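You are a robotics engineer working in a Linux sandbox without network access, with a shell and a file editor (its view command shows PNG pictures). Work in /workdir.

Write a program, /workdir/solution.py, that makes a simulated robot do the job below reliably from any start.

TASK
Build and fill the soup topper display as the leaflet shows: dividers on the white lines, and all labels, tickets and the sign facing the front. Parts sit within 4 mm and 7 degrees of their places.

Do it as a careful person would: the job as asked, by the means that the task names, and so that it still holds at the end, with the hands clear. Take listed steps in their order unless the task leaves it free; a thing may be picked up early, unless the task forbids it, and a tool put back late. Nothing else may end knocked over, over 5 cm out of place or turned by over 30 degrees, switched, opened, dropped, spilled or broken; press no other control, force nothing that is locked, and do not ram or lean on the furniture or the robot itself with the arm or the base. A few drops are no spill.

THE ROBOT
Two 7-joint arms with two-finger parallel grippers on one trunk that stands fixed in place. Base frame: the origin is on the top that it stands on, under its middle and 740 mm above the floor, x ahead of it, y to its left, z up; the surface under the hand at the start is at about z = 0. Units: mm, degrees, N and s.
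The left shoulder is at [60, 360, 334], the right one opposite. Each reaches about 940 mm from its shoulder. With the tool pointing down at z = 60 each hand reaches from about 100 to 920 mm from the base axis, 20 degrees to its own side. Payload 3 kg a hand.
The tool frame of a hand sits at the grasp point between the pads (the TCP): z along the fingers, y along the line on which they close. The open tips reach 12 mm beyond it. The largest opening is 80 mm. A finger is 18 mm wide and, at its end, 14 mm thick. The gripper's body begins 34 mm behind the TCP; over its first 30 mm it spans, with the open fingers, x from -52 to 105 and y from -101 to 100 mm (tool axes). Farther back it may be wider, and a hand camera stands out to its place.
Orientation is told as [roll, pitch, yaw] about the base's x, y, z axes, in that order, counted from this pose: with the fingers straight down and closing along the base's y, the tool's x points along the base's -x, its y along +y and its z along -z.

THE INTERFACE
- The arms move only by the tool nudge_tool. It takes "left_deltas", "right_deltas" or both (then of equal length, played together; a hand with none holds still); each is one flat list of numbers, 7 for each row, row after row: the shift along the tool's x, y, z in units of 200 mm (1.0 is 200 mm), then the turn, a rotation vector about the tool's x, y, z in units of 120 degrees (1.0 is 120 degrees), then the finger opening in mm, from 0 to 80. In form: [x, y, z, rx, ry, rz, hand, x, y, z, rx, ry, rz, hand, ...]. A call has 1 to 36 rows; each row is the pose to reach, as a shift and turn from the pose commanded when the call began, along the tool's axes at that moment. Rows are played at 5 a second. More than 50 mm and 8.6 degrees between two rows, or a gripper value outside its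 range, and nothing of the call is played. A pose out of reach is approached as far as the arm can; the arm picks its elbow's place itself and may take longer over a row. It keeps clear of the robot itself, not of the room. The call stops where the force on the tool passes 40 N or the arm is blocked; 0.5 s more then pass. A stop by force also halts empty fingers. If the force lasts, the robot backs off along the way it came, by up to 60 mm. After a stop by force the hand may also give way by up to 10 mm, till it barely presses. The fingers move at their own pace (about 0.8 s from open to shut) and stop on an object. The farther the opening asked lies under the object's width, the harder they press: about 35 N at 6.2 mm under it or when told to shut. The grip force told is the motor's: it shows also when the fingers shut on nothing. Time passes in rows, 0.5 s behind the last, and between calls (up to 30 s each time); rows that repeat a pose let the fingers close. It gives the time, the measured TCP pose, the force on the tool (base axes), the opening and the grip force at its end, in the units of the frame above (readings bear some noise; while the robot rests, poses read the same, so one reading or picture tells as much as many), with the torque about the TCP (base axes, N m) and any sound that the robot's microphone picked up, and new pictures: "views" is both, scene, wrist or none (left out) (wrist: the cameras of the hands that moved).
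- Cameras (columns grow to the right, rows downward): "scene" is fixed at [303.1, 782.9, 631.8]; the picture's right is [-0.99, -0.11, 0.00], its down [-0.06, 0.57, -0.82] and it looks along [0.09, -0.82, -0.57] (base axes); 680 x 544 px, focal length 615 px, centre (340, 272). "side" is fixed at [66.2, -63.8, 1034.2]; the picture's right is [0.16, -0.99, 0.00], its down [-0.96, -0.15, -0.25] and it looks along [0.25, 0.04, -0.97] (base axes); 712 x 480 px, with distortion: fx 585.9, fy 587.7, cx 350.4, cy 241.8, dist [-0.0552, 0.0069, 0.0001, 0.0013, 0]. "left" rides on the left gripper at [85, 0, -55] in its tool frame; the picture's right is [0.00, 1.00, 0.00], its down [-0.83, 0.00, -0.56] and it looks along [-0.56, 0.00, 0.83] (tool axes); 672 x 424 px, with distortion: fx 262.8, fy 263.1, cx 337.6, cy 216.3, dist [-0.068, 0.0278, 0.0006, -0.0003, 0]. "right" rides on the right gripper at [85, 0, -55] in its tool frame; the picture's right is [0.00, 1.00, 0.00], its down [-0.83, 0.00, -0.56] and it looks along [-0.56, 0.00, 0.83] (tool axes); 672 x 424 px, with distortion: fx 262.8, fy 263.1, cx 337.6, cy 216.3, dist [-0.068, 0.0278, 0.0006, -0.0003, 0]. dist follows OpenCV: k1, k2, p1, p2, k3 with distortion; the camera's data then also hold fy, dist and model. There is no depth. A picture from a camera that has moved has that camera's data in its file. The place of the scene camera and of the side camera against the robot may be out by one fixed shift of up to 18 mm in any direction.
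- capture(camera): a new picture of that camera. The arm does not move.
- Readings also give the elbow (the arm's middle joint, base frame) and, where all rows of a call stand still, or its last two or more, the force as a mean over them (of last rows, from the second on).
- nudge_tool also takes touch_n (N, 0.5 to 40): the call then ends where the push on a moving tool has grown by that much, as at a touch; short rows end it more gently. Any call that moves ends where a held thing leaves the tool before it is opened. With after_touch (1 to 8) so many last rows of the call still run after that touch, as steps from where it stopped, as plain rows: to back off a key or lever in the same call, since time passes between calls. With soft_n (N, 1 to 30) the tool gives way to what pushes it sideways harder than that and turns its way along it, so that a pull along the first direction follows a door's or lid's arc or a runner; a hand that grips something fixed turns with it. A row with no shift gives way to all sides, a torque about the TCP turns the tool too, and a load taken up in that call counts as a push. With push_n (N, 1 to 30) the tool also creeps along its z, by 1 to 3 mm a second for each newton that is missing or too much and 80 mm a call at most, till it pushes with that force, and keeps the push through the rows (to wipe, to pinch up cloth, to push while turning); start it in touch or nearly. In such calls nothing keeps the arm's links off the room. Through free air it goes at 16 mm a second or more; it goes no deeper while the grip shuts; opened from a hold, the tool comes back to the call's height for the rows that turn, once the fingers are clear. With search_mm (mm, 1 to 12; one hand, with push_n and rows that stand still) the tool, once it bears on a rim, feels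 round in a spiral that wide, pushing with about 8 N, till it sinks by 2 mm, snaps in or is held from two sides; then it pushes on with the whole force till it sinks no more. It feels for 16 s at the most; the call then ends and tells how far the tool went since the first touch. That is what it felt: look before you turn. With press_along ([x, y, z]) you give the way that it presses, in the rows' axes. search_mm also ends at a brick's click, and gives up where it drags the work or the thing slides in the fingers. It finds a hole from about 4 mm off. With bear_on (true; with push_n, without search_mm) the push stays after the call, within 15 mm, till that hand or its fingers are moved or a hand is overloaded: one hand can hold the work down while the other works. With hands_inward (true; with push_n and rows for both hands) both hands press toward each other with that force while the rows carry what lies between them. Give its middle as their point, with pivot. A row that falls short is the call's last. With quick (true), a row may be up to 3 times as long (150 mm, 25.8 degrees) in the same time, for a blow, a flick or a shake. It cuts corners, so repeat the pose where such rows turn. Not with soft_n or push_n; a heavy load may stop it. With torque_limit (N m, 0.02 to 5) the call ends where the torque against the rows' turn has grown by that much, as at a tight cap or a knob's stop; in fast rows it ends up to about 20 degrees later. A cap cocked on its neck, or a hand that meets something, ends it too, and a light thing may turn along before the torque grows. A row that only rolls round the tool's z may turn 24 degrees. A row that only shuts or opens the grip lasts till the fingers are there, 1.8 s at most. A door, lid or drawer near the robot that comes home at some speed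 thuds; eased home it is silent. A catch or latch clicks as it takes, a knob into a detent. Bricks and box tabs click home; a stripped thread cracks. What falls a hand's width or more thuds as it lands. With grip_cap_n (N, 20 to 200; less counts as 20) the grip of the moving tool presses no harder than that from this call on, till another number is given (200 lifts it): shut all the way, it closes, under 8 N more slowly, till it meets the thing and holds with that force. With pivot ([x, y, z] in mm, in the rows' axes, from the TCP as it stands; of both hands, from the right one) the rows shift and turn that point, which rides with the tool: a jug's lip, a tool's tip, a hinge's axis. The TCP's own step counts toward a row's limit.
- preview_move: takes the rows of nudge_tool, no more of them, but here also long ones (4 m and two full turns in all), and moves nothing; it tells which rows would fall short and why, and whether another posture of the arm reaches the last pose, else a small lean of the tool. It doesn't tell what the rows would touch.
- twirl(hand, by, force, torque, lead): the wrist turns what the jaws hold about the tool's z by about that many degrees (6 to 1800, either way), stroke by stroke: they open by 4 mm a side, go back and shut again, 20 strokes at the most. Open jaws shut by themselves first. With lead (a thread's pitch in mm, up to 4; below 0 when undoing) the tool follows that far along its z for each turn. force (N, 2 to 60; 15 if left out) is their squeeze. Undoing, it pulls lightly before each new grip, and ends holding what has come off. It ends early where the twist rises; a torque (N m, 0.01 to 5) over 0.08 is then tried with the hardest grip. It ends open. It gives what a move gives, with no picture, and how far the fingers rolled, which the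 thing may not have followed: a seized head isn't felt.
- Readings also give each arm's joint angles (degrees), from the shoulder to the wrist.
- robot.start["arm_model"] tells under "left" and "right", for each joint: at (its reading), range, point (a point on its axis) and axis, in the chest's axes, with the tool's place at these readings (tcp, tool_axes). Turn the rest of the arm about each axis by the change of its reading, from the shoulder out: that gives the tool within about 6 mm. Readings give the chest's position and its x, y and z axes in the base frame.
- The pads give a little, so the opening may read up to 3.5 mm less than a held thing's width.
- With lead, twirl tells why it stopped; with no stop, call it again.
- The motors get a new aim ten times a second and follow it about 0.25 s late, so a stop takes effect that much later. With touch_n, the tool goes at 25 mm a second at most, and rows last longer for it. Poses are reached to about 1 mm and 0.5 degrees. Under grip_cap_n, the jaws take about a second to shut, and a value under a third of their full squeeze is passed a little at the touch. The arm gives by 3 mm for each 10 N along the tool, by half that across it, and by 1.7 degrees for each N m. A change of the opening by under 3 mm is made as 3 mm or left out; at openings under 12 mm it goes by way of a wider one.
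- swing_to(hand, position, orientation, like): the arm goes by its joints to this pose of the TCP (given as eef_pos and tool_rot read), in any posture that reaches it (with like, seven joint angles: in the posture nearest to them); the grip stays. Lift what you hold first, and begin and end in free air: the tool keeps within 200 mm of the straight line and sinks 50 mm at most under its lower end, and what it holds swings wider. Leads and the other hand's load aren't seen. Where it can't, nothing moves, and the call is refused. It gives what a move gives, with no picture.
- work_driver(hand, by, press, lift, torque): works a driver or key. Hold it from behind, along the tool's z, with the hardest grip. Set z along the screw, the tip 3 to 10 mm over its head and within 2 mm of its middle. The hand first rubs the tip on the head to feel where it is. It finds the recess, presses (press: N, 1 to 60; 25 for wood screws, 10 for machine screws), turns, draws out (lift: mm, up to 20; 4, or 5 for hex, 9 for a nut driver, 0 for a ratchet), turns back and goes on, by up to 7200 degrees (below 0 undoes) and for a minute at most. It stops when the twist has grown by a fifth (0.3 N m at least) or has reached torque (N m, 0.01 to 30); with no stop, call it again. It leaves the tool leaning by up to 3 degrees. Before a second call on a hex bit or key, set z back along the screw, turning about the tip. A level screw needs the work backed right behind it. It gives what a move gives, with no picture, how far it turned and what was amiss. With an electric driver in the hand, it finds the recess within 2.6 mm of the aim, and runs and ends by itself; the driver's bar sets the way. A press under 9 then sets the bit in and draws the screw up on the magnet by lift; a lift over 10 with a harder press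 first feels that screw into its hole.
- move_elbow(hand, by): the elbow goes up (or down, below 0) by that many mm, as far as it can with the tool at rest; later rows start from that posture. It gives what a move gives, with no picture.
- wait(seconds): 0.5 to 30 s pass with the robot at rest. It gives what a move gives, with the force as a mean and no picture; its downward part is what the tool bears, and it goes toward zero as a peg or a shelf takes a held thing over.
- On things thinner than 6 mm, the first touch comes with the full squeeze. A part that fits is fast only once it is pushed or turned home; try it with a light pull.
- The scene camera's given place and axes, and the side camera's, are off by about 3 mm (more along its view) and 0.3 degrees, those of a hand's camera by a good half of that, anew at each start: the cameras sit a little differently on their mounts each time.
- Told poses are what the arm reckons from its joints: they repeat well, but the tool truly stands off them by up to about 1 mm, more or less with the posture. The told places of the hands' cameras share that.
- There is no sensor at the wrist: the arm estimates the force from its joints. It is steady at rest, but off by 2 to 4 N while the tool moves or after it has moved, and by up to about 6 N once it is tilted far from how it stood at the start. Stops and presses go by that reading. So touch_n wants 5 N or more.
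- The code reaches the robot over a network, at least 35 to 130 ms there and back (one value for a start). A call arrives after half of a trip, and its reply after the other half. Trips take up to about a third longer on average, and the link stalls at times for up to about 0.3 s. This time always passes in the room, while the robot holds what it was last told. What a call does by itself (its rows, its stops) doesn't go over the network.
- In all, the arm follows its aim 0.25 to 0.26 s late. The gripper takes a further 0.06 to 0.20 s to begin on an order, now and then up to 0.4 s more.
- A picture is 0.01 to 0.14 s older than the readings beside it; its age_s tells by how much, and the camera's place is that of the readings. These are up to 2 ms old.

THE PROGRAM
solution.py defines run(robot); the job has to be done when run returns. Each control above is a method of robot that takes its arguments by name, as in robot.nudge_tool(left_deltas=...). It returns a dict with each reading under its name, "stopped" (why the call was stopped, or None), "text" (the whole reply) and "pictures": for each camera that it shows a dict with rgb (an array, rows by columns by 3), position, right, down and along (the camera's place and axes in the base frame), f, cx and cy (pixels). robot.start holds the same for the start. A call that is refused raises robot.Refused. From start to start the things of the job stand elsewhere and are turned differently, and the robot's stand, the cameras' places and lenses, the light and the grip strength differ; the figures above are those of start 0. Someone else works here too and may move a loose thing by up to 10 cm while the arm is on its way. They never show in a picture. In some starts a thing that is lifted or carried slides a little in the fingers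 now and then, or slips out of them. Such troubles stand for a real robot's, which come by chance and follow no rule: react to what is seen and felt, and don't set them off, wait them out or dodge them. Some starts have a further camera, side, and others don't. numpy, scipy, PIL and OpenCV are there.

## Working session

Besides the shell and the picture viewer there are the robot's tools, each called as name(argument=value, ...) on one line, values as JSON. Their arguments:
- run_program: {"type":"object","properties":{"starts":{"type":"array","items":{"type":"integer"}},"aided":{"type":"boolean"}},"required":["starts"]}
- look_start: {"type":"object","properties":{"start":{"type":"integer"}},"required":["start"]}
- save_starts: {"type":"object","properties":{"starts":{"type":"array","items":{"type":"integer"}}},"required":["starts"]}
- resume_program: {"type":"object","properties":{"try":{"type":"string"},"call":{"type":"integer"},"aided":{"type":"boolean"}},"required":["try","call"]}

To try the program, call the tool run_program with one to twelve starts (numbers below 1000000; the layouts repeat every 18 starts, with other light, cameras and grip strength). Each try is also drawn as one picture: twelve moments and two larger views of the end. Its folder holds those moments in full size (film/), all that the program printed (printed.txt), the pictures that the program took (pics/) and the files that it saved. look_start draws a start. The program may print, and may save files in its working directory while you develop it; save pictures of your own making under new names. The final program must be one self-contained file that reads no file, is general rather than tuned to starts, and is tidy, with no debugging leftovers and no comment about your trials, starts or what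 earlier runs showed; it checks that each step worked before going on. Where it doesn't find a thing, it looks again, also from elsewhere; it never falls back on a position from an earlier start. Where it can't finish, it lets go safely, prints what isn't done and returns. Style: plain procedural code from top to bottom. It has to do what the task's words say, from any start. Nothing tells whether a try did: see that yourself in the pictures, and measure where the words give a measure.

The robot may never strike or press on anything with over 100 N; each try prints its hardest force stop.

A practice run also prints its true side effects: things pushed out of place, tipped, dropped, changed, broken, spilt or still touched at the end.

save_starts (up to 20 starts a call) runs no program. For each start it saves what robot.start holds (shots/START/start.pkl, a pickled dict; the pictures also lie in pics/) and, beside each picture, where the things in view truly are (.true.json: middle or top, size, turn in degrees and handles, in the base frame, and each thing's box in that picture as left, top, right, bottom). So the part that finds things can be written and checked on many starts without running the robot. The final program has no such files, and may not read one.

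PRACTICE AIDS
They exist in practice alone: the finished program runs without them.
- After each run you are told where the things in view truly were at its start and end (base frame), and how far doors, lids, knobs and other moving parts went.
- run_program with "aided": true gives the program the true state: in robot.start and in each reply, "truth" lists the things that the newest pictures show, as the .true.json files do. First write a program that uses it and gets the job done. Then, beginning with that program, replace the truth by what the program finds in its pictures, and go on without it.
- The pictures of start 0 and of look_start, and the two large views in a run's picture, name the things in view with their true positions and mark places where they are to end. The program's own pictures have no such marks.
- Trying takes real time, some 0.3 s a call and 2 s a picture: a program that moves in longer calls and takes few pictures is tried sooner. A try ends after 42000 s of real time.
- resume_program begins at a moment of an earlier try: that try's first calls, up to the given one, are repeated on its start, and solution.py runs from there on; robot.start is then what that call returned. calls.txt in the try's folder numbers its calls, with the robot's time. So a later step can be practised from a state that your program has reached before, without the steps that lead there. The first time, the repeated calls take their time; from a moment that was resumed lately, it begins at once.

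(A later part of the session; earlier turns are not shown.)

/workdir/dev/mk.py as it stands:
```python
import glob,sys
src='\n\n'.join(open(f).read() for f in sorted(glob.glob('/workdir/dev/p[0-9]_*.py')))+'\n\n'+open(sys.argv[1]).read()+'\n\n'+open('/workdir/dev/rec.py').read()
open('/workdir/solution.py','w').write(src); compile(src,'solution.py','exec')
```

```bash
cd /workdir && cat dev/p0_head.py dev/p1_geom.py dev/p2_shapes.py
```

```text
"""Build and fill the soup topper display.

Everything is found with the hand cameras by fitting solid models to the pictures. Each part is
looked at before it is gripped, measured in the fingers and against the base before it is set in,
and checked once it is let go. Units are mm, degrees and N. A thing's own frame has its origin
under its middle, z up and its front towards -x.
"""
from contextlib import suppress
from functools import lru_cache
from itertools import islice
from types import SimpleNamespace

import cv2
import numpy as np
from scipy.ndimage import gaussian_filter1d, maximum_filter1d
from scipy.optimize import linear_sum_assignment
from scipy.spatial import cKDTree
from scipy.spatial.distance import cdist
from scipy.spatial.transform import Rotation


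class Record(SimpleNamespace):
    """Named fields; two records are equal only if they are the same one."""
    __eq__, __ne__, __hash__ = object.__eq__, object.__ne__, object.__hash__


class Setback(Exception):
    """A step went wrong; the program looks at things anew and tries again."""


class NoWay(Setback):
    """A hand cannot get to a place; nothing has moved."""
# ---------------------------------------------------------------- geometry

NEARLY_ONE = np.cos(np.radians(8))


def frame(position=(0, 0, 0), angles=(0, 0, 0)):
    """4x4 pose from a position and roll, pitch, yaw; also for arrays of them."""
    angles = np.asarray(angles, float)
    shape = np.broadcast_shapes(np.shape(position), angles.shape)[:-1]
    pose = np.tile(np.eye(4), (*shape, 1, 1))
    pose[..., :3, :3] = Rotation.from_euler("xyz", angles, degrees=True).as_matrix()
    pose[..., :3, 3] = position
    return pose


def apply(pose, points):
    return np.asarray(points, float) @ pose[:3, :3].T + pose[:3, 3]


def raised(pose, height):
    return frame((0, 0, height)) @ pose


def heading(pose):
    return np.degrees(np.arctan2(pose[1, 0], pose[0, 0]))


def level(pose):
    """The pose set flat on the bench."""
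    return frame((*pose[:2, 3], 0), (0, 0, heading(pose)))


def straightened(pose, least=NEARLY_ONE, axis=None):
    """The pose without a slight lean: an axis that is nearly vertical, or else the given one, becomes vertical."""
    axis = np.argmax(np.abs(pose[2, :3])) if axis is None else axis
    new = pose.copy()
    if abs(pose[2, axis]) > least:
        turn = Rotation.align_vectors([(0, 0, np.sign(pose[2, axis]))], [pose[:3, axis]])[0]
        new[:3, :3] = turn.as_matrix() @ pose[:3, :3]
    return new


def is_upright(pose):
    return pose[2, 2] > NEARLY_ONE


def from_axes(position, y, z):
    pose = frame(position)
    pose[:3, :3] = np.c_[np.cross(y, z), y, z]
    return pose


def gap(a, b):
    """Distance and angle between two poses."""
    cosine = (np.sum(a[:3, :3] * b[:3, :3]) - 1) / 2
    return float(np.linalg.norm(a[:3, 3] - b[:3, 3])), float(np.degrees(np.arccos(np.clip(cosine, -1, 1))))


def wrap(angle):
    return (angle + 180.0) % 360.0 - 180.0


def unit(vectors):
    return vectors / np.maximum(np.linalg.norm(vectors, axis=-1, keepdims=True), 1e-9)


def span(middle, width):
    return middle - width / 2, middle + width / 2


def grid(*axes):
    return np.stack(np.meshgrid(*axes, indexing="ij"), -1).reshape(-1, len(axes)).astype(float)


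def every_face(centre, normal):
    return True


def top_face(centre, normal):
    return normal[2] > 0.9


def no_face(centre, normal):
    return False


def loft(rings, lit=no_face, tint=(0, 0, 0), step=4.0):
    """A convex solid through stacked rings of corners, with sample points on its edges and faces.

    lit(centre, normal) tells which faces stand out, and tint is the mix of red, green and blue
    in which they are brighter than what lies around them. A row of edges holds a point, the
    edge's direction, the normals of its two faces, whether these are lit, the tint and a weight.
    A row of spots holds a point, its normal, its area and whether it is lit."""
    rings = np.asarray(rings, float)
    count = rings.shape[1]
    corners = rings.reshape(-1, 3)
    faces = [list(range(count))[::-1], list(range(len(corners) - count, len(corners)))]
    for k in range(0, len(corners) - count, count):
        faces += [[k + i, k + (i + 1) % count, k + count + (i + 1) % count, k + count + i] for i in range(count)]
    centres = np.array([corners[face].mean(0) for face in faces])
    normals = unit(np.array([np.cross(corners[face], corners[np.roll(face, -1)]).sum(0) for face in faces]))
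    shown = [bool(lit(centre, normal)) for centre, normal in zip(centres, normals)]
    owner = {(face[i - 1], face[i]): k for k, face in enumerate(faces) for i in range(len(face))}
    edges, spots = [], []
    for (i, j), a in owner.items():
        b = owner[(j, i)]
        if i < j:
            along = corners[j] - corners[i]
            n = max(1, int(np.linalg.norm(along) / step + 0.5))
            shares = (0.35, 0.45, 0.55, 0.65) if count == 4 and n == 1 else (np.arange(n) + 0.5) / n
            edges += [[*(corners[i] + along * share), *unit(along), *normals[a], *normals[b],
                       shown[a], shown[b], *tint, len(shares) ** -0.5] for share in shares]
    for face, centre, normal, show in zip(faces, centres, normals, shown):
        quads = [corners[face]] if len(face) == 4 else [
            np.array([centre, centre, corners[face[i - 1]], corners[face[i]]]) for i in range(len(face))]
        for a, b, c, d in quads:
            area = np.linalg.norm(np.cross(c - a, d - b)) / 2
            nu, nv = [max(1, int(np.linalg.norm(side) / (2 * step) + 0.7)) for side in (c - d, d - a)]
            spots += [[*((a + (b - a) * u) * (1 - v) + (d + (c - d) * u) * v), *normal, area / (nu * nv), show]
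                      for u in (np.arange(nu) + 0.5) / nu for v in (np.arange(nv) + 0.5) / nv]
    return Record(planes=np.c_[normals, (normals * centres).sum(1)], corners=corners,
                  edges=np.array(edges), spots=np.array(spots))


def box(xs, ys, zs, *looks, **options):
    (x0, x1), (y0, y1) = sorted(xs), sorted(ys)
    return loft([[(x0, y0, z), (x1, y0, z), (x1, y1, z), (x0, y1, z)] for z in zs], *looks, **options)


def lathe(profile, *looks, sides, **options):
    turn = np.arange(sides) * 2 * np.pi / sides
    rings = [np.c_[r * np.cos(turn), r * np.sin(turn), np.full(sides, z)] for r, z in profile]
    return loft(rings, *looks, **options)
# ---------------------------------------------------------------- the things and their places

DOWN = np.diag([-1.0, 1.0, -1.0, 1.0])  # the tool with all three angles at zero
FLIPS = frame(angles=[(0, 0, 0), (0, 0, 180), (180, 0, 0), (0, 180, 0)])

BRIGHT, DARK = (0.33, 0.33, 0.33), (-0.33, -0.33, -0.33)
TINT = {"red": (1, -0.5, -0.5), "yellow": (0, 1, -1), "green": (-1.3, 2, -0.7), "teal": (-2.5, 2.5, 0),
        "wood": (1, 0, -1), "white": (0, 0, 1), "paper": (3, 0, -2.7), "grey": (-1.5, 0, 0.9)}
HUES = {"red": (4, 13, 0.33), "yellow": (45, 10, 0.45), "green": (102, 28, 0.2), "teal": (146, 18, 0.14),
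        "wood": (27, 8, 0.2)}  # hue, its leeway, least saturation

FLOOR = 12.0  # top of the base plate
LINES = (-72.0, -36.0, 24.0, 72.0)
LANES = {"green": -54.0, "yellow": -6.0, "red": 48.0}
TICKET_X, SIGN_X, PRODUCT_X, TEETH_X = -79.0, 75.0, 21.5, 43.0

BLOCK_TOP = 10.0
RAILS = frame([(0, y, BLOCK_TOP) for y in (-63, -21, 21, 63)])  # where the block holds the dividers,
HOLDERS = frame([(-98, y, BLOCK_TOP) for y in (-63, 0, 63)])  # the tickets
STAND = frame((98, 0, BLOCK_TOP))  # and the sign

BACK_WALL, RIGHT_WALL, LEFT_EDGE, FRONT_EDGE = 375.0, -600.0, 600.0, -400.0  # of the bench, from the base


def grips_at(point, bearings, width, cost=0.0, spare=12.0):
    """Tool poses in a thing's frame: at one point, from the given bearings and at every pitch."""
    return [Record(pose=frame(point, (0, pitch, bearing)) @ DOWN, width=width, cost=cost, spare=spare, sink=0)
            for bearing in bearings for pitch in range(-180, 180, 10)]


def model(colour, size, solids, grips=(), pinches=(), prints=(), squeeze=200, fill=1):
    """A kind of thing. Its first solid is the one that shows its colour.

    grips are for when it stands; pinches (a point and an axis) tell where it can be held when it has
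    fallen. prints holds the ink on its front and on its back: half width, bottom and top of each
    patch as shares of the face, and how dense it is. Gaps in its colour of up to fill pixels are closed."""
    edges = np.vstack([solid.edges for solid in solids])
    spots = np.random.default_rng(0).permutation(solids[0].spots[solids[0].spots[:, 7] > 0])
    spots[:, 6] *= max(1, len(spots) / 600)
    cloud = np.vstack([edges[:, :3]] + [np.r_[solid.corners, solid.spots[:, :3]] for solid in solids])
    cloud = cloud[np.unique(np.round(cloud / 3), axis=0, return_index=True)[1]]
    bounds = np.array([np.c_[solid.corners.min(0), solid.corners.max(0)].ravel() for solid in solids])
    return Record(colour=colour, size=np.array(size, float), middle=np.array([0, 0, size[2] / 2]),
                  heart=bounds[0].reshape(3, 2).mean(1), solids=solids, bounds=bounds, cloud=cloud,
                  spots=spots[:600], edges=edges[edges[:, 12:14].any(1)],
                  grips=grips, pinches=pinches, prints=prints, squeeze=squeeze, fill=fill)


def base_model():
    solids = [box((-90, 90), (-100, 100), (0, FLOOR), every_face, DARK, step=7)]
    solids += [box((-40, 40), span(y, 3), (FLOOR - 0.1, FLOOR), top_face, BRIGHT, step=7) for y in LINES]
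    for side in (1, -1):
        solids.append(box((side * 53.3, side * 57), (-94, 94), (FLOOR, 30.5), top_face, BRIGHT, step=7))
        solids += [box((side * TEETH_X, side * 53.3), span(y, 7), (FLOOR, 27.6), top_face, BRIGHT)
                   for y in range(-90, 91, 12)]
        solids.append(box(span(SIGN_X, 14.8), span(side * 60, 16.7), (FLOOR, 40.6), top_face, BRIGHT, step=3))
        solids.append(box(span(SIGN_X, 7.1), span(side * 60, 9.2), (40.5, 40.6), top_face, DARK, step=3))
    for y in LANES.values():
        solids.append(box(span(TICKET_X, 10.9), span(y, 39.7), (FLOOR, 23.4), top_face, BRIGHT))
        solids.append(box(span(TICKET_X, 4.4), span(y, 33.3), (23.3, 23.4), top_face, DARK))
    kind = model("dark", (180, 200, FLOOR), solids, fill=11)
    x, z = np.abs(kind.edges[:, 0]), kind.edges[:, 2]
    kind.edges = kind.edges[~((x > 52) & (x < 54) & (z > 20))]  # where the teeth meet the walls
    return kind


def block_model():
    solids = [box((-115, 115), (-90, 90), (0, BLOCK_TOP), every_face, TINT["wood"], step=8)]
    solids += [box((-30, 30), span(y, 17), (BLOCK_TOP, 20)) for y in RAILS[:, 1, 3]]
    solids += [box(span(x, 12), span(y, 41), (BLOCK_TOP, 20)) for x, y in HOLDERS[:, :2, 3]]
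    solids += [box(span(STAND[0, 3], 15), span(y, 17), (BLOCK_TOP, 36)) for y in (-60, 60)]
    return model("wood", (230, 180, BLOCK_TOP), solids, fill=15)


def leaflet_model():
    rings = [[(x0, -210, z), (x1, -210, z), (x1, 210, z), (x0, 210, z)] for x0, x1, z in ((-96, 96, 0), (68, 76, 265))]
    solid = loft(rings, lambda centre, normal: normal[0] < -0.5, TINT["paper"], step=12)
    return model("paper", (192, 420, 265), [solid], fill=31)


def divider_model():
    solids = [box((-52, 52), (-2, 2), (0, 38), every_face, TINT["white"])]
    grips = [grip for x in (0, -25, 25) for grip in grips_at((x, 0, 31), (0, 180), 4, abs(x))]
    pinches = [((x, 0, 19), (0, 0, 1), 38) for x in (-34, 34, -46, 46, -20, 20, 0)]
    pinches += [((x, 0, z), (0, 1, 0), 4) for x in (0, -22, 22, -44, 44) for z in (7, 31)]
    return model("white", (104, 4, 38), solids, grips, pinches)


def ticket_model(colour):
    solid = box((-1.5, 1.5), (-16, 16), (0, 40), every_face, TINT[colour], step=2.5)
    grips = grips_at((0, 0, 35), (90, -90), 3) + grips_at((0, 0, 35), (0, 180), 32, 90, spare=8)
    pinches = [((0, 0, z), (0, 1, 0), 32) for z in (30, 12)] + [((0, 0, z), (1, 0, 0), 3) for z in (35, 5)]
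    pinches += [((0, y, 20), (1, 0, 0), 3) for y in (-11, 11)] + [((0, 0, 20), (0, 0, 1), 40)]
    words = 0.18 if colour == "yellow" else 0.4
    prints = ([(0.33, 0.36, 0.64, 0.4), (0.27, 0.74, 0.93, words)], [])
    return model(colour, (3, 32, 40), [solid], grips, pinches, prints, fill=17)


def sign_model():
    solids = [box((-3, 3), (-85, 85), (102, 146), every_face, TINT["teal"])]
    solids += [box((-3, 3), span(y, 8), (0, 102), every_face, TINT["grey"]) for y in (-60, 60)]
    grips = [grip for side in (1, -1) for grip in grips_at((0, side * 25, 134), (-90 * side,), 6, spare=24)]
    pinches = [((0, y, 124), (0, 0, 1), 44) for y in (-38, 38, 0)]
    pinches += [((0, y, z), (1, 0, 0), 6) for y, z in ((-25, 134), (25, 134), (-73, 124), (73, 124))]
    pinches += [((0, y, 75), (0, 1, 0), 8) for y in (-60, 60)]
    return model("teal", (6, 170, 146), solids, grips, pinches, ([(0.44, 0.3, 0.7, 0.5)], []), fill=13)


def carton_model(colour, width, height):
    solid = box((-20, 20), span(0, width), (0, height), lambda c, n: n[0] < 0.5, TINT[colour])
    grips = grips_at((0, 0, height - 8), (0, 180), width, spare=14)
    grips += grips_at((0, 0, height - 8), (90, -90), 40, 15, spare=14)
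    pinches = [((0, 0, z), axis, across) for z in (height - 14, height / 2, 14)
               for axis, across in (((1, 0, 0), 40), ((0, 1, 0), width))]
    front = [(0.36, 0.88, 0.94, 0.3), (0.27, 0.7, 0.81, 0.6), (0.32, 0.53, 0.65, 0.6), (0.14, 0.34, 0.45, 0.25),
             (0.2, 0.23, 0.33, 0.9)]
    back = [(0.42, 0.4, 0.95, 0.1), (0.34, 0.11, 0.29, 0.45)]
    return model(colour, (40, width, height), [solid], grips, pinches, (front, back), squeeze=20)


def bottle_model():
    def unlabelled(centre, normal):
        return not (16 < centre[2] < 63 and normal[0] < -np.cos(np.radians(66.3)))

    profile = [(18, 0), (20, 3), (20, 16), (20, 63), (20, 70), (15.3, 82), (11, 89)]
    body = lathe(profile, unlabelled, TINT["red"], sides=38, step=5)
    cap = lathe([(12.3, 89), (12.3, 106)], every_face, DARK, sides=24)
    body.spots = body.spots[body.spots[:, 2] < 82]  # the cap hides the neck
    grips = [grip for bearing in range(-180, 180, 20)  # the label's edge shows best from a little aside
             for grip in grips_at((0, 0, 105), (bearing,), 24.6, abs(abs(bearing) - 40) / 2, spare=14)]
    turns = np.radians(np.arange(0, 180, 15))
    pinches = [((0, 0, z), (np.cos(turn), np.sin(turn), 0), across)
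               for z, across in ((97, 24.6), (55, 40), (25, 40)) for turn in turns]
    return model("red", (40, 40, 106), [body, cap], grips, pinches)


def pad_edges(opening):
    """Edges of the dark finger pads that the hand's camera sees, in the tool frame, as loft gives edges."""
    lines = (((9.2, 2, 8.8), (9.2, 7.5, 8.8)), ((9.2, 9, 7.3), (9.2, 9, -4.7)),
             ((7.2, 7.9, -6.15), (-6, 7.9, -6.15)), ((-8, 6.9, -6.15), (-8, 2, -6.15)))
    rows = []
    for side in (1, -1):
        for start, end in (np.array(lines) + (0, opening / 2, 0)) * (1, side, 1):
            rows += [[*point, *unit(start - end) * side, 1, 0, -1, 0, 0, 0, 1, 0, *DARK, 1]
                     for point in np.linspace(start, end, 6)]
    return np.array(rows)


BASE, BLOCK, LEAFLET, DIVIDER, SIGN = base_model(), block_model(), leaflet_model(), divider_model(), sign_model()
PLATE = model("dark", BASE.size, BASE.solids[:1], fill=BASE.fill)
TICKETS = {colour: ticket_model(colour) for colour in LANES}
HERB, CROUTON, BOTTLE = carton_model("green", 28, 62), carton_model("yellow", 52, 92), bottle_model()
PRODUCTS = {"herb carton": HERB, "crouton carton": CROUTON, "chili bottle": BOTTLE}
RAIL_GRIPS = [grip for y in RAILS[:, 1, 3] for grip in grips_at((0, y, 25), (0, 180), 17, abs(y) / 4, spare=10)]
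ARM_FOOT = model(None, (150, 150, 400), [lathe([(72, 0), (58, 80), (58, 400)], sides=20, step=8)])
MAST = model(None, (110, 110, 900), [lathe([(52, 0), (52, 45), (45, 105)], sides=16, step=8),
                                     box((-130, 45), (-36, 36), (50, 110), step=8),
                                     box((-90, -25), (-25, 25), (110, 900), step=12)])


def new_thing(name, kind, pose=None):
    """A thing on the bench. If the base or block carries it, on is that one and place its seat there.

    If a hand holds it, in_tool is its pose in that hand. Its pose is None while it is lost.
    misses are the tool poses at which the fingers have failed to get it, drawn_from the places of its drags."""
    return Record(name=name, kind=kind, pose=pose, last_pose=pose, on=None, place=None,
                  hand=None, in_tool=None, grip=None, views=[], misses=[], drawn_from=[])


def lose(thing):
    thing.pose, thing.on, thing.place, thing.hand, thing.views = None, None, None, None, []


def put(cell, thing, pose):
    """Note a new pose of a thing, and of all that it carries."""
    for other in cell.things:
        if other.on is thing and other.pose is not None:
            put(cell, other, pose @ np.linalg.inv(thing.last_pose) @ other.pose)
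    thing.pose = thing.last_pose = pose


def settled(kind, pose):
    """The pose let down on the bench, if it is just above it."""
    lowest = apply(pose, kind.cloud)[:, 2].min()
    return raised(pose, -lowest) if lowest < 5 else pose


def resting(kind, pose):
    """The pose moved, without a turn, to lie on the bench with its coloured part over the origin."""
    return frame((*-apply(pose, kind.heart)[:2], -apply(pose, kind.cloud)[:, 2].min())) @ pose


def flips_of(kind, pose):
    """The four poses in which a thing's coloured part takes up the same room."""
    return list(pose @ frame(kind.heart) @ FLIPS @ frame(-kind.heart))


def height_of(thing):
    return apply(thing.pose, thing.kind.middle)[2]


def others(cell, *but):
    return [thing for thing in cell.things if thing.pose is not None and thing not in but]


def is_product(thing):
    return thing.kind in PRODUCTS.values()


def new_seat(carrier, place, cost=0.0):
    """A place for a thing, in the frame of the base or the block, or with no carrier on the bench."""
    return Record(carrier=carrier, place=place, cost=cost)


def seat_pose(seat):
    return seat.place if seat.carrier is None else seat.carrier.pose @ seat.place
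```

```bash
cd /workdir && python3 dev/mk.py dev/exp_drop.py && cat dev/p3_move.py
```

```text
# ---------------------------------------------------------------- moving the arms

SIDE = {"left": 1, "right": -1}
OTHER = {"left": "right", "right": "left"}


def tool_at(station):
    """Tool pose of a station: x, y, z, roll, pitch and a yaw that is not wrapped."""
    return frame(station[:3], station[3:]) @ DOWN


def tool_now(cell, hand):
    return tool_at([*cell.readings[hand + "_eef_pos"], *cell.readings[hand + "_tool_rot"]])


def joints_now(cell, hand):
    return np.array(cell.readings[hand + "_joint angles"])


def station_of(cell, hand, pose, roll_joint=-45.0):
    """The station of a tool pose whose yaw keeps the last joint nearest to the given angle."""
    angles = Rotation.from_matrix((pose @ DOWN)[:3, :3]).as_euler("xyz", degrees=True)
    outward = apply(pose, (0, 0, -200)) - cell.shoulder[hand]
    middle = np.degrees(np.arctan2(outward[1], outward[0])) + SIDE[hand] * roll_joint
    return np.r_[pose[:3, 3], angles[:2], middle + wrap(angles[2] - middle)]


def station_now(cell, hand):
    return station_of(cell, hand, tool_now(cell, hand), joints_now(cell, hand)[6])


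def between(stations, step, turn):
    """Stations along a path, without its first, no farther apart than step and turn."""
    path = []
    for a, b in zip(stations, stations[1:]):
        change = np.subtract(b, a)
        count = int(max(np.linalg.norm(change[:3]) / step, np.linalg.norm(change[3:] * (2, 1, 1)) / turn)) + 1
        path += [a + change * (k + 1) / count for k in range(count)]
    return path


def rows_for(cell, hand, path):
    """The rows for a path; their rotation vectors go on growing beyond half a turn."""
    back, turn, rows = np.linalg.inv(tool_now(cell, hand)), np.zeros(3), []
    for station in path:
        local = back @ tool_at(station)
        short = Rotation.from_matrix(local[:3, :3]).as_rotvec(degrees=True)
        turn = min(short, short - 360 * unit(short), key=lambda way: np.linalg.norm(way - turn))
        rows += [*local[:3, 3] / 200, *turn / 120, cell.opening[hand]]
    return {hand + "_deltas": [float(value) for value in rows]}


def move(cell, hand, stations, step=40.0, **options):
    """Go through the stations; True if the hand got to the last one without a stop."""
    cell.parked[hand] = False
    path = between([station_now(cell, hand), *stations], step, 7.5)
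    path.append(path[-1])
    while path:
        count = len(path) if len(path) <= 22 else 20
        goal = tool_at(path[count - 1])
        leeway = 3 + 0.015 * gap(tool_now(cell, hand), goal)[0]
        cell.readings = cell.robot.nudge_tool(**rows_for(cell, hand, path[:count]), **options)
        follow_load(cell, hand)
        shift, turn = gap(tool_now(cell, hand), goal)
        if cell.readings["stopped"] or shift > leeway or turn > 2.5:
            log("   move ended", hand, shift, turn, path[count - 1], joints_now(cell, hand), cell.readings[hand + "_ft_force"])  #dev
            return False
        path = path[count:]
    return True


def go(cell, hand, *tools, step=25):
    """A short straight move through tool poses."""
    joint = joints_now(cell, hand)[6]
    if not move(cell, hand, [station_of(cell, hand, tool, joint) for tool in tools], step):
        raise Setback("the " + hand + " hand was stopped")


def feel_to(cell, hand, tool, step, force=7):
    """Go to a tool pose, but stop at a touch; gives how far short of it the hand ends."""
    way = unit((tool - tool_now(cell, hand))[:3, 3])
    move(cell, hand, [station_of(cell, hand, tool, joints_now(cell, hand)[6])], step, touch_n=force)
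    return (tool - tool_now(cell, hand))[:3, 3] @ way


def straight_down(cell, hand):
    """Which way is down, in the tool's axes."""
    return (-tool_now(cell, hand)[2, :3]).tolist()


def held_by(cell, hand):
    return next((thing for thing in cell.things if thing.hand == hand), None)


def grips_well(cell, hand, grip):
    return max(0.6, grip.width - 5) < cell.readings[hand + "_grip_width"] < grip.width + 3


def follow_load(cell, hand):
    """Note where the hand has taken its load, and whether it still has it."""
    thing = held_by(cell, hand)
    if thing is not None:
        put(cell, thing, tool_now(cell, hand) @ thing.in_tool)
        if not grips_well(cell, hand, thing.grip) or "left the tool" in (cell.readings["stopped"] or ""):
            log("SLIP", thing.name, thing.pose[:3, 3], cell.readings[hand + "_grip_width"])  #dev
            lose(thing)
            raise Setback("the " + thing.name + " left the fingers")


def set_fingers(cell, hand, opening, **options):
    """Open or shut the fingers on the spot."""
    cell.opening[hand] = float(np.clip(opening, 0, 80))
    cell.readings = cell.robot.nudge_tool(**rows_for(cell, hand, [station_now(cell, hand)] * 3), **options)


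def arm_model(start, hand):
    """An arm's joints and its tool, as they stand at the start, in the base frame."""
    told, chest = start["arm_model"][hand], frame(start["chest position"])
    chest[:3, :3] = np.transpose(start["chest axes"])
    return Record(at=np.array(told["at"]), limits=np.transpose(told["range"]), points=apply(chest, told["point"]),
                  axes=unit(told["axis"] @ chest[:3, :3].T), tool=chest @ from_axes(told["tcp"], *told["tool_axes"][1:]))


def arm_pose(arm, angles):
    """The tool's pose at these joint angles, and the axis and the place of each joint."""
    links = np.tile(np.eye(4), (8, 1, 1))
    links[1:, :3, :3] = Rotation.from_rotvec(arm.axes * (angles - arm.at)[:, None], degrees=True).as_matrix()
    links[1:, :3, 3] = arm.points - np.einsum("kij,kj->ki", links[1:, :3, :3], arm.points)
    for k in range(1, 8):
        links[k] = links[k - 1] @ links[k]
    axes, points = [np.einsum("kij,kj->ki", links[:7, :3, :3], part) for part in (arm.axes, arm.points)]
    return links[7] @ arm.tool, axes, points + links[:7, :3, 3]


def elbow_limit(cell, hand):
    """The least y for an elbow, which keeps it off the wall on the right."""
    return min(bench(cell)[1][0] + 122, cell.readings[hand + "_elbow"][1] - 3)


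def joints_for(cell, hand, angles, goal, free=np.ones(7)):
    """The nearest joint angles for a tool pose close by; None if out of reach or the elbow nears the wall."""
    arm = cell.arm[hand]
    for _ in range(2):
        tool, axes, points = arm_pose(arm, angles)
        turn = Rotation.from_matrix(goal[:3, :3] @ tool[:3, :3].T).as_rotvec()
        error = np.r_[(goal - tool)[:3, 3] / 1000, turn]
        rates = np.c_[np.cross(axes, tool[:3, 3] - points) / 1000, axes].T * free
        wanted = angles + np.degrees(np.linalg.pinv(rates) @ error)
        rates[:, wanted != np.clip(wanted, *arm.limits)] = 0
        angles = np.clip(angles + np.degrees(np.linalg.pinv(rates) @ error), *arm.limits)
    if points[3, 1] < elbow_limit(cell, hand) or np.linalg.norm(error[:3]) > 0.02 or np.linalg.norm(turn) > 0.1:
        if free.all(): log("   arm cannot follow", hand, goal[:3, 3], np.int32(angles), points[3, 1])  #dev
        return None
    return angles


def arm_follows(cell, hand, stations):
    """Whether the arm, moving its joints as little as it can, gets along a way."""
    angles = joints_now(cell, hand)
    for station in between([station_now(cell, hand), *stations], 40, 10):
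        angles = joints_for(cell, hand, angles, tool_at(station))
        if angles is None:
            return False
    return True


def in_reach(cell, hand, stations):
    """Whether the arm can go through the stations, by our own reckoning and by the robot's."""
    if not arm_follows(cell, hand, stations):
        return False
    paths = [between([station_now(cell, hand), *stations], 400, turn) for turn in (25, 40, 60)]
    path = next((path for path in paths if len(path) <= 36), paths[-1])
    try:
        text = cell.robot.preview_move(**rows_for(cell, hand, path))["text"]
    except cell.robot.Refused:
        return False
    if "fall short" in text: log("   preview:", len(path), text[:170])  #dev
    return "fall short" not in text
```

```bash
cd /workdir && cat dev/p7_plan.py
```

```text
# ---------------------------------------------------------------- choosing a hand and a grip

RELEASE = 9.0  # how much wider than a thing the fingers open to let it go
WIDE = 26.0  # and to take it from the other hand
LAID = 5.0  # the last stretch down to the bench is found by feel when a thing is laid down
FOOT_GUARD = 112.0  # the robot keeps a hand about this far from the axis of an arm's foot
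IN_THE_AIR = Record(pose=np.eye(4))  # carries the seats to which things are only lifted


def strain(cell, hand, tool):
    """How awkward a tool pose is for an arm; infinite where it is not worth trying."""
    if tool[2, 2] > -0.45 or tool[2, 0] < -0.75:
        return np.inf
    roll, pitch, turn = station_of(cell, hand, tool)[3:]
    out = apply(tool, (0, 0, -190)) - cell.shoulder[hand]
    near, far = np.linalg.norm(out[:2]), np.linalg.norm(out)
    twist = abs(turn - np.degrees(np.arctan2(out[1], out[0])) + SIDE[hand] * 45)
    if near < 245 or far > 790 or twist > 172:
        return np.inf
    lean = 0.7 * (max(pitch, -2 * pitch) + abs(roll))
    cramp = max(0, 335 - near) * 0.6 + max(0, FOOT_GUARD - foot_room(cell, tool)) * 1.5
    return lean + cramp + max(0, far - 700) * 0.4 + max(0, twist - 140)


def holds(thing):
    """The grips by which a thing can be taken as it stands or lies."""
    if is_upright(thing.pose):
        return thing.kind.grips
    pose, found = straightened(thing.pose), []
    cloud = apply(pose, thing.kind.cloud)
    for point, axis, width in thing.kind.pinches:
        point, axis = apply(pose, point), pose[:3, :3] @ axis
        if abs(axis[2]) > 0.75:
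            continue
        up = unit((0, 0, 1) - axis * axis[2])
        heights = ((cloud - point) @ up)[np.abs((cloud - point) @ np.cross(axis, up)) < 9]
        for side, pitch in grid((1, -1), (0, 20, -20, 30, -30, 40, -40, 50, 60)):
            tool = from_axes(point, side * axis, -up) @ frame(angles=(0, pitch, 0))
            reach = 12 * -(tool[:3, 2] @ up) + 9 * abs(tool[:3, 0] @ up)
            rise = max(0, heights.min() + reach + 1.5)
            if rise - reach < heights.max() - 1:
                found.append(Record(pose=np.linalg.inv(pose) @ frame(rise * up) @ tool, width=width, spare=10.0,
                                    cost=rise + 30 * abs(axis[2]), sink=5 * (rise > 4)))
    return found


def free_height(scene, kind, pose):
    """How far a thing has to go straight up from a pose to be clear of all around it."""
    return next((height for height in range(12, 170, 3) if load_room(scene, kind, raised(pose, height)) > 6), None)


def way_in(cell, hand, tool, height):
    """The stations around a tool pose: drawn back, just above it, there, and lifted by the height.

    A hand is drawn back along its fingers, but near an arm's foot straight up."""
    above = frame(24 * unit((0, 0, 1) - tool[:3, 1] * tool[2, 1])) @ tool
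    back = above @ frame((0, 0, -41))
    if foot_room(cell, back) < FOOT_GUARD + 15:
        back = max(back, raised(above, 41), key=lambda pose: foot_room(cell, pose))
    return [station_of(cell, hand, pose) for pose in (back, above, tool, raised(tool, height + SAG))]


def room_along(cell, scene, hand, stations, opening):
    return np.min([hand_room(cell, scene, hand, tool_at(station), opening)
                   for station in [stations[0], *between(stations[:3], 13, 7), *between(stations[2:], 13, 7)]], 0)


def takes(cell, things):
    """Every hand and grip that might take up one of the things."""
    found = []
    for thing in things:
        pose = straightened(thing.pose)
        for grip in holds(thing):
            tool = pose @ grip.pose
            missed = sum(np.linalg.norm((tool - miss)[:3, 3]) < 15 and abs(tool[:3, 1] @ miss[:3, 1]) > 0.8
                         for miss in thing.misses)
            for hand in SIDE:
                cost = strain(cell, hand, tool) + grip.cost + 15 * (hand != cell.working) + 60 * missed
                if cost < np.inf and (is_upright(pose) or not missed):
                    found.append(Record(thing=thing, hand=hand, grip=grip, cost=cost, rooms=None, reached=None))
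    return sorted(found, key=lambda take: take.cost)


def plan_for(cell, take, seat, cost=0.0):
    leave = seat_pose(seat) @ take.grip.pose
    cost += take.cost + seat.cost + strain(cell, take.hand, leave) + 5 * (leave[0, 0] + 1)
    return Record(thing=take.thing, hand=take.hand, grip=take.grip, take=take, seat=seat, cost=cost)


def direct_plans(cell, things, seats):
    """The plans in which one hand takes one of the things to one of the seats."""
    return [plan for take in takes(cell, things) for plan in best_first(plan_for(cell, take, seat) for seat in seats)[:8]]


def has_room(cell, scene, hand, kind, grip, pose):
    """Whether a hand with that grip has room to set a thing down at a pose, and to let it go."""
    height = free_height(scene, kind, pose)
    stations = height and way_in(cell, hand, pose @ grip.pose, height)
    return bool(height) and room_along(cell, scene, hand, stations, grip.width + RELEASE).min() > -1


def meetings(cell, thing, giver, hold, seats):
    """Poses in the air, and grips, for the other hand to take over a thing that is held so, to go to one of the seats.

    The two hands lean away from each other, best with their cameras towards the robot."""
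    taker, scene, grips, found = OTHER[giver], obstacles(cell, thing), [], []
    for grip in thing.kind.grips:
        if abs(grip.pose[:3, 2] @ hold.pose[:3, 2]) < 0.55 and grip.pose[2, 2] < -0.45:
            ends = best_first(Record(pose=seat_pose(seat), cost=seat.cost + strain(cell, taker, seat_pose(seat) @ grip.pose))
                              for seat in seats)
            cost = grip.cost / 3 - 10 * grip.pose[:3, 0] @ hold.pose[:3, 0]
            grips += [Record(grip=grip, ends=ends, cost=cost + end.cost) for end in ends[:1]]
    clear = (one for one in best_first(grips) if fits_hand(thing.kind, one.grip)
             and hands_clear(hold.pose, hold.width + RELEASE, one.grip.pose, min(80, one.grip.width + WIDE))
             and any(has_room(cell, scene, taker, thing.kind, one.grip, end.pose) for end in one.ends[:8]))
    for one in islice(clear, 4):
        first, second = hold.pose[:3, 2], one.grip.pose[:3, 2]
        vee = from_axes((hold.pose + one.grip.pose)[:3, 3] / 2, SIDE[giver] * unit(second - first), -unit(first + second))
        for x, z, tilt, turn in grid((400, 480), (220, 300), (0, -12, 12), (0, -30, 30, -60, 60)):
            pose = frame((x, 0, z), (tilt, 0, turn)) @ np.linalg.inv(vee)
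            tools = {giver: pose @ hold.pose, taker: pose @ one.grip.pose}
            cost = sum(strain(cell, hand, tool) + 40 * max(0, tool[0, 0] + 0.3) for hand, tool in tools.items())
            found.append(Record(pose=pose, grip=one.grip, cost=one.cost + cost + abs(turn) / 6))
    return best_first(found)


def passing_plans(cell, thing, seats):
    """The plans in which one hand lifts a thing so that the other can take it over, for one of the seats."""
    plans = {False: [], True: []}
    for take in takes(cell, [thing]):
        plan = plan_for(cell, take, new_seat(IN_THE_AIR, raised(straightened(thing.pose), 150)))
        lay_out(cell, plan)
        if not plan.blockers or len(plans[True]) < 3 and can_be_cleared(cell, plan):
            for meeting in meetings(cell, thing, take.hand, take.grip, seats)[:1]:
                plan.cost += meeting.cost
                plans[bool(plan.blockers)].append(plan)
        if len(plans[False]) > 20:
            break
    return plans[False] + plans[True]


def fits_hand(kind, grip):
    """Whether the open hand has room round the thing itself."""
    return box_distance(apply(np.linalg.inv(grip.pose), kind.cloud), hand_bounds(grip.width + grip.spare)).min() > 2


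def lay_out_take(cell, scene, take):
    """Work out the way to a thing and up with it, and the room that this leaves."""
    kind, grip, pose = take.thing.kind, take.grip, straightened(take.thing.pose)
    take.lift, take.rooms = free_height(scene, kind, pose), np.r_[np.zeros(len(scene.things)), -9]
    if take.lift and fits_hand(kind, grip):
        take.stations = way_in(cell, take.hand, pose @ grip.pose, take.lift)
        take.rooms = room_along(cell, scene, take.hand, take.stations, grip.width + grip.spare)


def lay_out(cell, plan):
    """Work out a plan's ways in and out, and what stands in them; the bench and its walls count as None."""
    take, goal, scene = plan.take, seat_pose(plan.seat), obstacles(cell, plan.thing)
    if take.rooms is None:
        lay_out_take(cell, scene, take)
    drop = take.rooms[-1] > -1.5 and free_height(scene, plan.thing.kind, goal)
    plan.blockers, plan.room = [None], -9
    if drop:
        plan.leave = way_in(cell, plan.hand, goal @ plan.grip.pose, drop)
        rooms = np.minimum(take.rooms, room_along(cell, scene, plan.hand, plan.leave, plan.grip.width + RELEASE))
        plan.blockers, plan.room = [[*scene.things, None][k] for k in np.flatnonzero(rooms < 0)], rooms.min()


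def workable(cell, plan):
    """Whether the arm can do the whole of a plan from where it is."""
    hand, grip, take = plan.hand, plan.grip, plan.take
    load = (plan.thing.kind, np.linalg.inv(grip.pose))
    carry = route(cell, obstacles(cell, plan.thing), hand, take.stations[3], plan.leave[3], grip.width, load)
    if carry is None:
        return False
    take_over(cell, hand)
    cell.opening[hand] = min(80.0, grip.width + grip.spare)
    if way_to(cell, hand, take.stations[0], take.stations[1:] + carry + plan.leave[2::-1]) is not None:
        return True
    take.reached = take.reached or way_to(cell, hand, take.stations[0], take.stations[1:]) is not None
    return False


def best_first(plans):
    return sorted((plan for plan in plans if plan.cost < np.inf), key=lambda plan: plan.cost)


def can_be_cleared(cell, plan):
    """Whether a plan that is laid out would do, once loose products are out of its way.

    For a fallen thing, products and dividers may also be taken off the base."""
    hand, fallen = plan.hand, not is_upright(plan.thing.pose)
    if not all(one and (is_product(one) and (fallen or one.on is None) or fallen and one.kind is DIVIDER)
               for one in plan.blockers):
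        return False
    take, leave = plan.take.stations, plan.leave
    come, carry = bowed(cell, hand, station_now(cell, hand), take[3]), bowed(cell, hand, take[3], leave[3])
    return arm_follows(cell, hand, [*come, take[3], take[2], take[3], *carry, leave[3], leave[2]])


def choose(cell, plans):
    """The best plan that can be done now, and a better one for which room can be made; each may be None."""
    plans, clear, blocked, tried = best_first(plans)[:600], [], None, 0
    for k, plan in enumerate(plans):
        hindered = plan.take.rooms is not None and plan.take.rooms.min() < 0
        if plan.take.reached is not False and not (hindered and blocked):
            lay_out(cell, plan)
            if not plan.blockers:
                plan.cost += 2 * max(0, 6 - plan.room) + 20 * max(0, 2 - plan.room)
                clear.append(plan)
            elif blocked is None and can_be_cleared(cell, plan):
                blocked = plan
        clear.sort(key=lambda one: one.cost)
        while clear and tried < 40 and (k + 1 == len(plans) or clear[0].cost <= plans[k + 1].cost):
            best = clear.pop(0)
            if best.take.reached is not False:
                tried += 1
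                log("  try", best.thing.name, best.hand, best.take.stations[2], best.leave[2], "width", best.grip.width, "cost", best.cost, "room", best.room)  #dev
                if workable(cell, best):
                    return best, blocked
    return None, blocked


def free_spots(cell, thing, attitude=np.eye(4), avoid=()):
    """New seats on the open bench, away from the stations to avoid, for a thing turned as the attitude tells."""
    (_, back), (right, left) = bench(cell)
    spots = grid(np.arange(180, back - 130, 25), np.arange(right + 130, left - 130, 25))
    scene = obstacles(cell, thing)
    room = cKDTree(scene.points[scene.points[:, 2] < 200, :2]).query(spots)[0]
    from_base = np.abs((spots - cell.base.pose[:2, 3]) @ cell.base.pose[:2, :2])
    feet = np.array([np.linalg.norm(spots - shoulder[:2], axis=1) for shoulder in cell.shoulder.values()])
    distances = np.linalg.norm(spots - thing.pose[:2, 3], axis=1)
    costs = distances / 15 + np.maximum(0, 115 - room) + np.maximum(0, 350 - feet.min(0)) / 3
    costs += np.maximum(0, right + 280 - spots[:, 1]) / 4
    if not is_upright(attitude):  # a hand that sets it up leans, and needs more room
        costs += np.maximum(0, 380 - spots[:, 0]) / 2 + np.maximum(0, 180 - room) / 2
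    costs[distances < 60 * (thing.hand is None)] = np.inf
    for station in avoid:
        costs[np.linalg.norm(spots - station[:2], axis=1) < 170] = np.inf
    attitude = raised(resting(thing.kind, attitude), 0 if is_upright(attitude) else LAID)
    radius = np.linalg.norm(apply(attitude, thing.kind.cloud)[:, :2], axis=1).max()
    costs[(room < radius + 25) | ((from_base[:, 0] < 235) & (from_base[:, 1] < 215))] = np.inf
    chosen = []
    while len(chosen) < 32 and costs.min() < np.inf:
        best = np.argmin(costs)
        chosen += [new_seat(None, frame((*spots[best], 0), (0, 0, turn)) @ attitude, costs[best] + abs(turn) / 8)
                   for turn in range(-135, 181, 45)]
        costs[np.linalg.norm(spots - spots[best], axis=1) < 70] = np.inf
    return chosen


def fixed_seats(cell, thing):
    """The free slots and holders of the base and the block that take a part, either way round."""
    if thing.kind is DIVIDER:
        on_base, on_block = frame([(0, y, FLOOR) for y in LINES]), RAILS
    elif thing.kind is SIGN:
        on_base, on_block = [frame((SIGN_X, 0, FLOOR))], [STAND]
    elif is_product(thing):
        return []
    else:
        on_base, on_block = frame([(TICKET_X, y, FLOOR) for y in LANES.values()]), HOLDERS
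    seats = [new_seat(carrier, place @ FLIPS[turned], 20 * turned * (thing.kind is not DIVIDER))
             for carrier, places in ((cell.base, on_base), (cell.block, on_block)) for place in places for turned in (0, 1)]
    scene = obstacles(cell, thing, cell.base, cell.block)
    return [seat for seat in seats if load_room(scene, thing.kind, seat_pose(seat)) > 1]


def resting_places(cell, thing, avoid=()):
    """Where a thing can stand and wait, other than where it stands now and away from the stations to avoid.

    No part waits on the base before its step has come."""
    if is_product(thing):
        return free_spots(cell, thing, avoid=avoid)
    stands = thing.hand is None and is_upright(thing.pose)
    divided = all(one.on is cell.base for one in cell.things if one.kind is DIVIDER)
    due = thing.kind is DIVIDER or divided and thing.kind is not SIGN
    seats = [seat for seat in fixed_seats(cell, thing)
             if (due or seat.carrier is cell.block) and not (stands and gap(seat_pose(seat), thing.pose)[0] < 15)]
    for seat in seats:
        seat.cost += 40 * (seat.carrier is cell.base and thing.kind is not DIVIDER)
        seat.cost += sum(max(0, 170 - np.linalg.norm(seat_pose(seat)[:2, 3] - station[:2])) for station in avoid)
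    return seats


def stepping_stones(cell, thing, seats):
    """The resting places from which a thing could go on to one of the seats."""
    found, pose = [], thing.pose
    for seat in resting_places(cell, thing):
        thing.pose = seat_pose(seat)
        for plan in best_first(direct_plans(cell, [thing], seats))[:12]:
            lay_out(cell, plan)
            if can_be_cleared(cell, plan):
                found.append(new_seat(seat.carrier, seat.place, seat.cost + plan.cost))
                break
    thing.pose = pose
    return found


def drag_shifts(cell, scene, thing):
    """Shifts of a fallen thing along the bench to where the fingers have more room for it, the best first."""
    kind, found = thing.kind, []
    cloud, heart = apply(thing.pose, kind.cloud), apply(thing.pose, kind.heart)
    flat, lowest = frame((*heart[:2], 0)) @ resting(kind, straightened(thing.pose, 0)), cloud[:, 2].min()
    pinches = [(flat @ grip.pose, grip.width + grip.spare) for grip in holds(Record(kind=kind, pose=flat))]
    pinches = [(tool, opening) for tool, opening in pinches if tool[2, 2] < -0.99][:8]
    higher = cKDTree(scene.points[scene.points[:, 2] > lowest + 2, :2])
    for bearing, length in grid(np.arange(24) * np.pi / 12, (25, 45, 80, 120, 160, 200)[:6 if lowest < 5 else 3]):
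        shift = length * np.array([np.cos(bearing), np.sin(bearing), 0])
        bumps = sum(higher.query((cloud + shift * k / length)[:, :2])[0].min() < 3 for k in np.arange(length, 10, -15))
        rooms = [max(min(hand_room(cell, scene, hand, frame(shift) @ tool, opening)[:-1].min(),
                         10 - strain(cell, hand, frame(shift) @ tool) / 3) for hand in SIDE) for tool, opening in pinches]
        gain = 2 * np.clip([*rooms, 0], -15, 8).mean() + 25 * (max(rooms, default=0) > 2)
        again = any(np.linalg.norm((heart + shift - place)[:2]) < 40 for place in thing.drawn_from)
        found.append(Record(shift=shift, cost=length / 25 + 8 * bumps + 30 * again - gain))
    return [one.shift for one in best_first(found)]


def drags(cell, thing):
    """Hands and stations to draw a fallen thing by its top to a better place, the best first."""
    scene, cloud, heart = obstacles(cell, thing), apply(thing.pose, thing.kind.cloud), apply(thing.pose, thing.kind.heart)
    longest = np.ptp(thing.kind.solids[0].corners, axis=0)
    ahead, starts = thing.pose[:3, np.argmax(longest)] * longest.max() * 0.35, []
    for spot, pitch, turn in grid((0, 1, -1), (0, 20, -20, 35), range(0, 360, 30)):
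        point = heart + spot * ahead
        point[2] = cloud[np.linalg.norm((cloud - point)[:, :2], axis=1) < 14, 2].max() + abs(pitch) / 6
        tool = frame(point, (0, pitch, turn)) @ DOWN @ frame((0, 0, -12))
        if hand_room(cell, scene, "left", tool, 0).min() > -1:
            starts += [Record(hand=hand, tool=tool, ahead=spot * ahead, cost=strain(cell, hand, tool) + 20 * abs(spot))
                       for hand in SIDE]
    for shift in drag_shifts(cell, scene, thing)[:60] if starts else ():
        ways = [start for start in best_first(starts) if start.ahead @ shift > -1]
        for start in ways[::len(ways) // 25 + 1]:
            tools = [frame(by) @ start.tool for by in ((0, 0, 30), (0, 0, 0), shift, shift + (0, 0, 60))]
            if strain(cell, start.hand, tools[2]) < 90 and hand_room(cell, scene, start.hand, tools[2], 0).min() > -1:
                stations = [station_of(cell, start.hand, tool) for tool in tools]
                if room_along(cell, scene, start.hand, stations, 0).min() > -1:
                    yield start.hand, stations


def ticket_room(cell, block):
    """The least room to the arms' feet for a hand that takes a ticket by its faces, with the block at that pose."""
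    hold = frame((0, 0, 35), (0, 0, 90)) @ DOWN
    return min((foot_room(cell, block @ thing.place @ hold) for thing in others(cell)
                if thing.on is cell.block and thing.kind in TICKETS.values()), default=np.inf)


def block_places(cell):
    """Poses to which the block can be slid to give more room at its tickets, the best first."""
    block, found = cell.block, []
    scene = obstacles(cell, block, *[thing for thing in cell.things if thing.on is block])
    for move_by in grid(range(0, 141, 10), range(-60, 61, 15), (0, 12, -12)):
        poses = [frame((*move_by[:2] * share, 0)) @ block.pose @ frame(angles=(0, 0, move_by[2] * share))
                 for share in (0.5, 1)]
        room = ticket_room(cell, poses[1])
        if room > ticket_room(cell, block.pose) + 10 and all(load_room(scene, BLOCK, raised(pose, 9)) > 8 for pose in poses):
            cost = np.linalg.norm(move_by * (1, 1, 2)) + 5 * max(0, FOOT_GUARD + 15 - room)
            found.append(Record(pose=poses[1], cost=cost))
    return [one.pose for one in best_first(found)]


def slides(cell, goal):
    """Hands, grips on an empty rail and stations to slide the block to a pose, the best first."""
    block = cell.block
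    scene, rest = obstacles(cell), obstacles(cell, block, *[thing for thing in cell.things if thing.on is block])
    for one in best_first(Record(hand=hand, grip=grip, cost=grip.cost + 15 * (hand != cell.working) + sum(
            strain(cell, hand, pose @ grip.pose) for pose in (block.pose, goal))) for grip in RAIL_GRIPS for hand in SIDE):
        come, leave = [way_in(cell, one.hand, level(pose) @ one.grip.pose, 0)[:3] for pose in (block.pose, goal)]
        opening = one.grip.width + one.grip.spare
        if min(room_along(cell, scene, one.hand, come, opening).min(),
               room_along(cell, rest, one.hand, [come[2], *leave[::-1]], opening).min()) > 0:
            yield one.hand, one.grip, come + leave[::-1]
```

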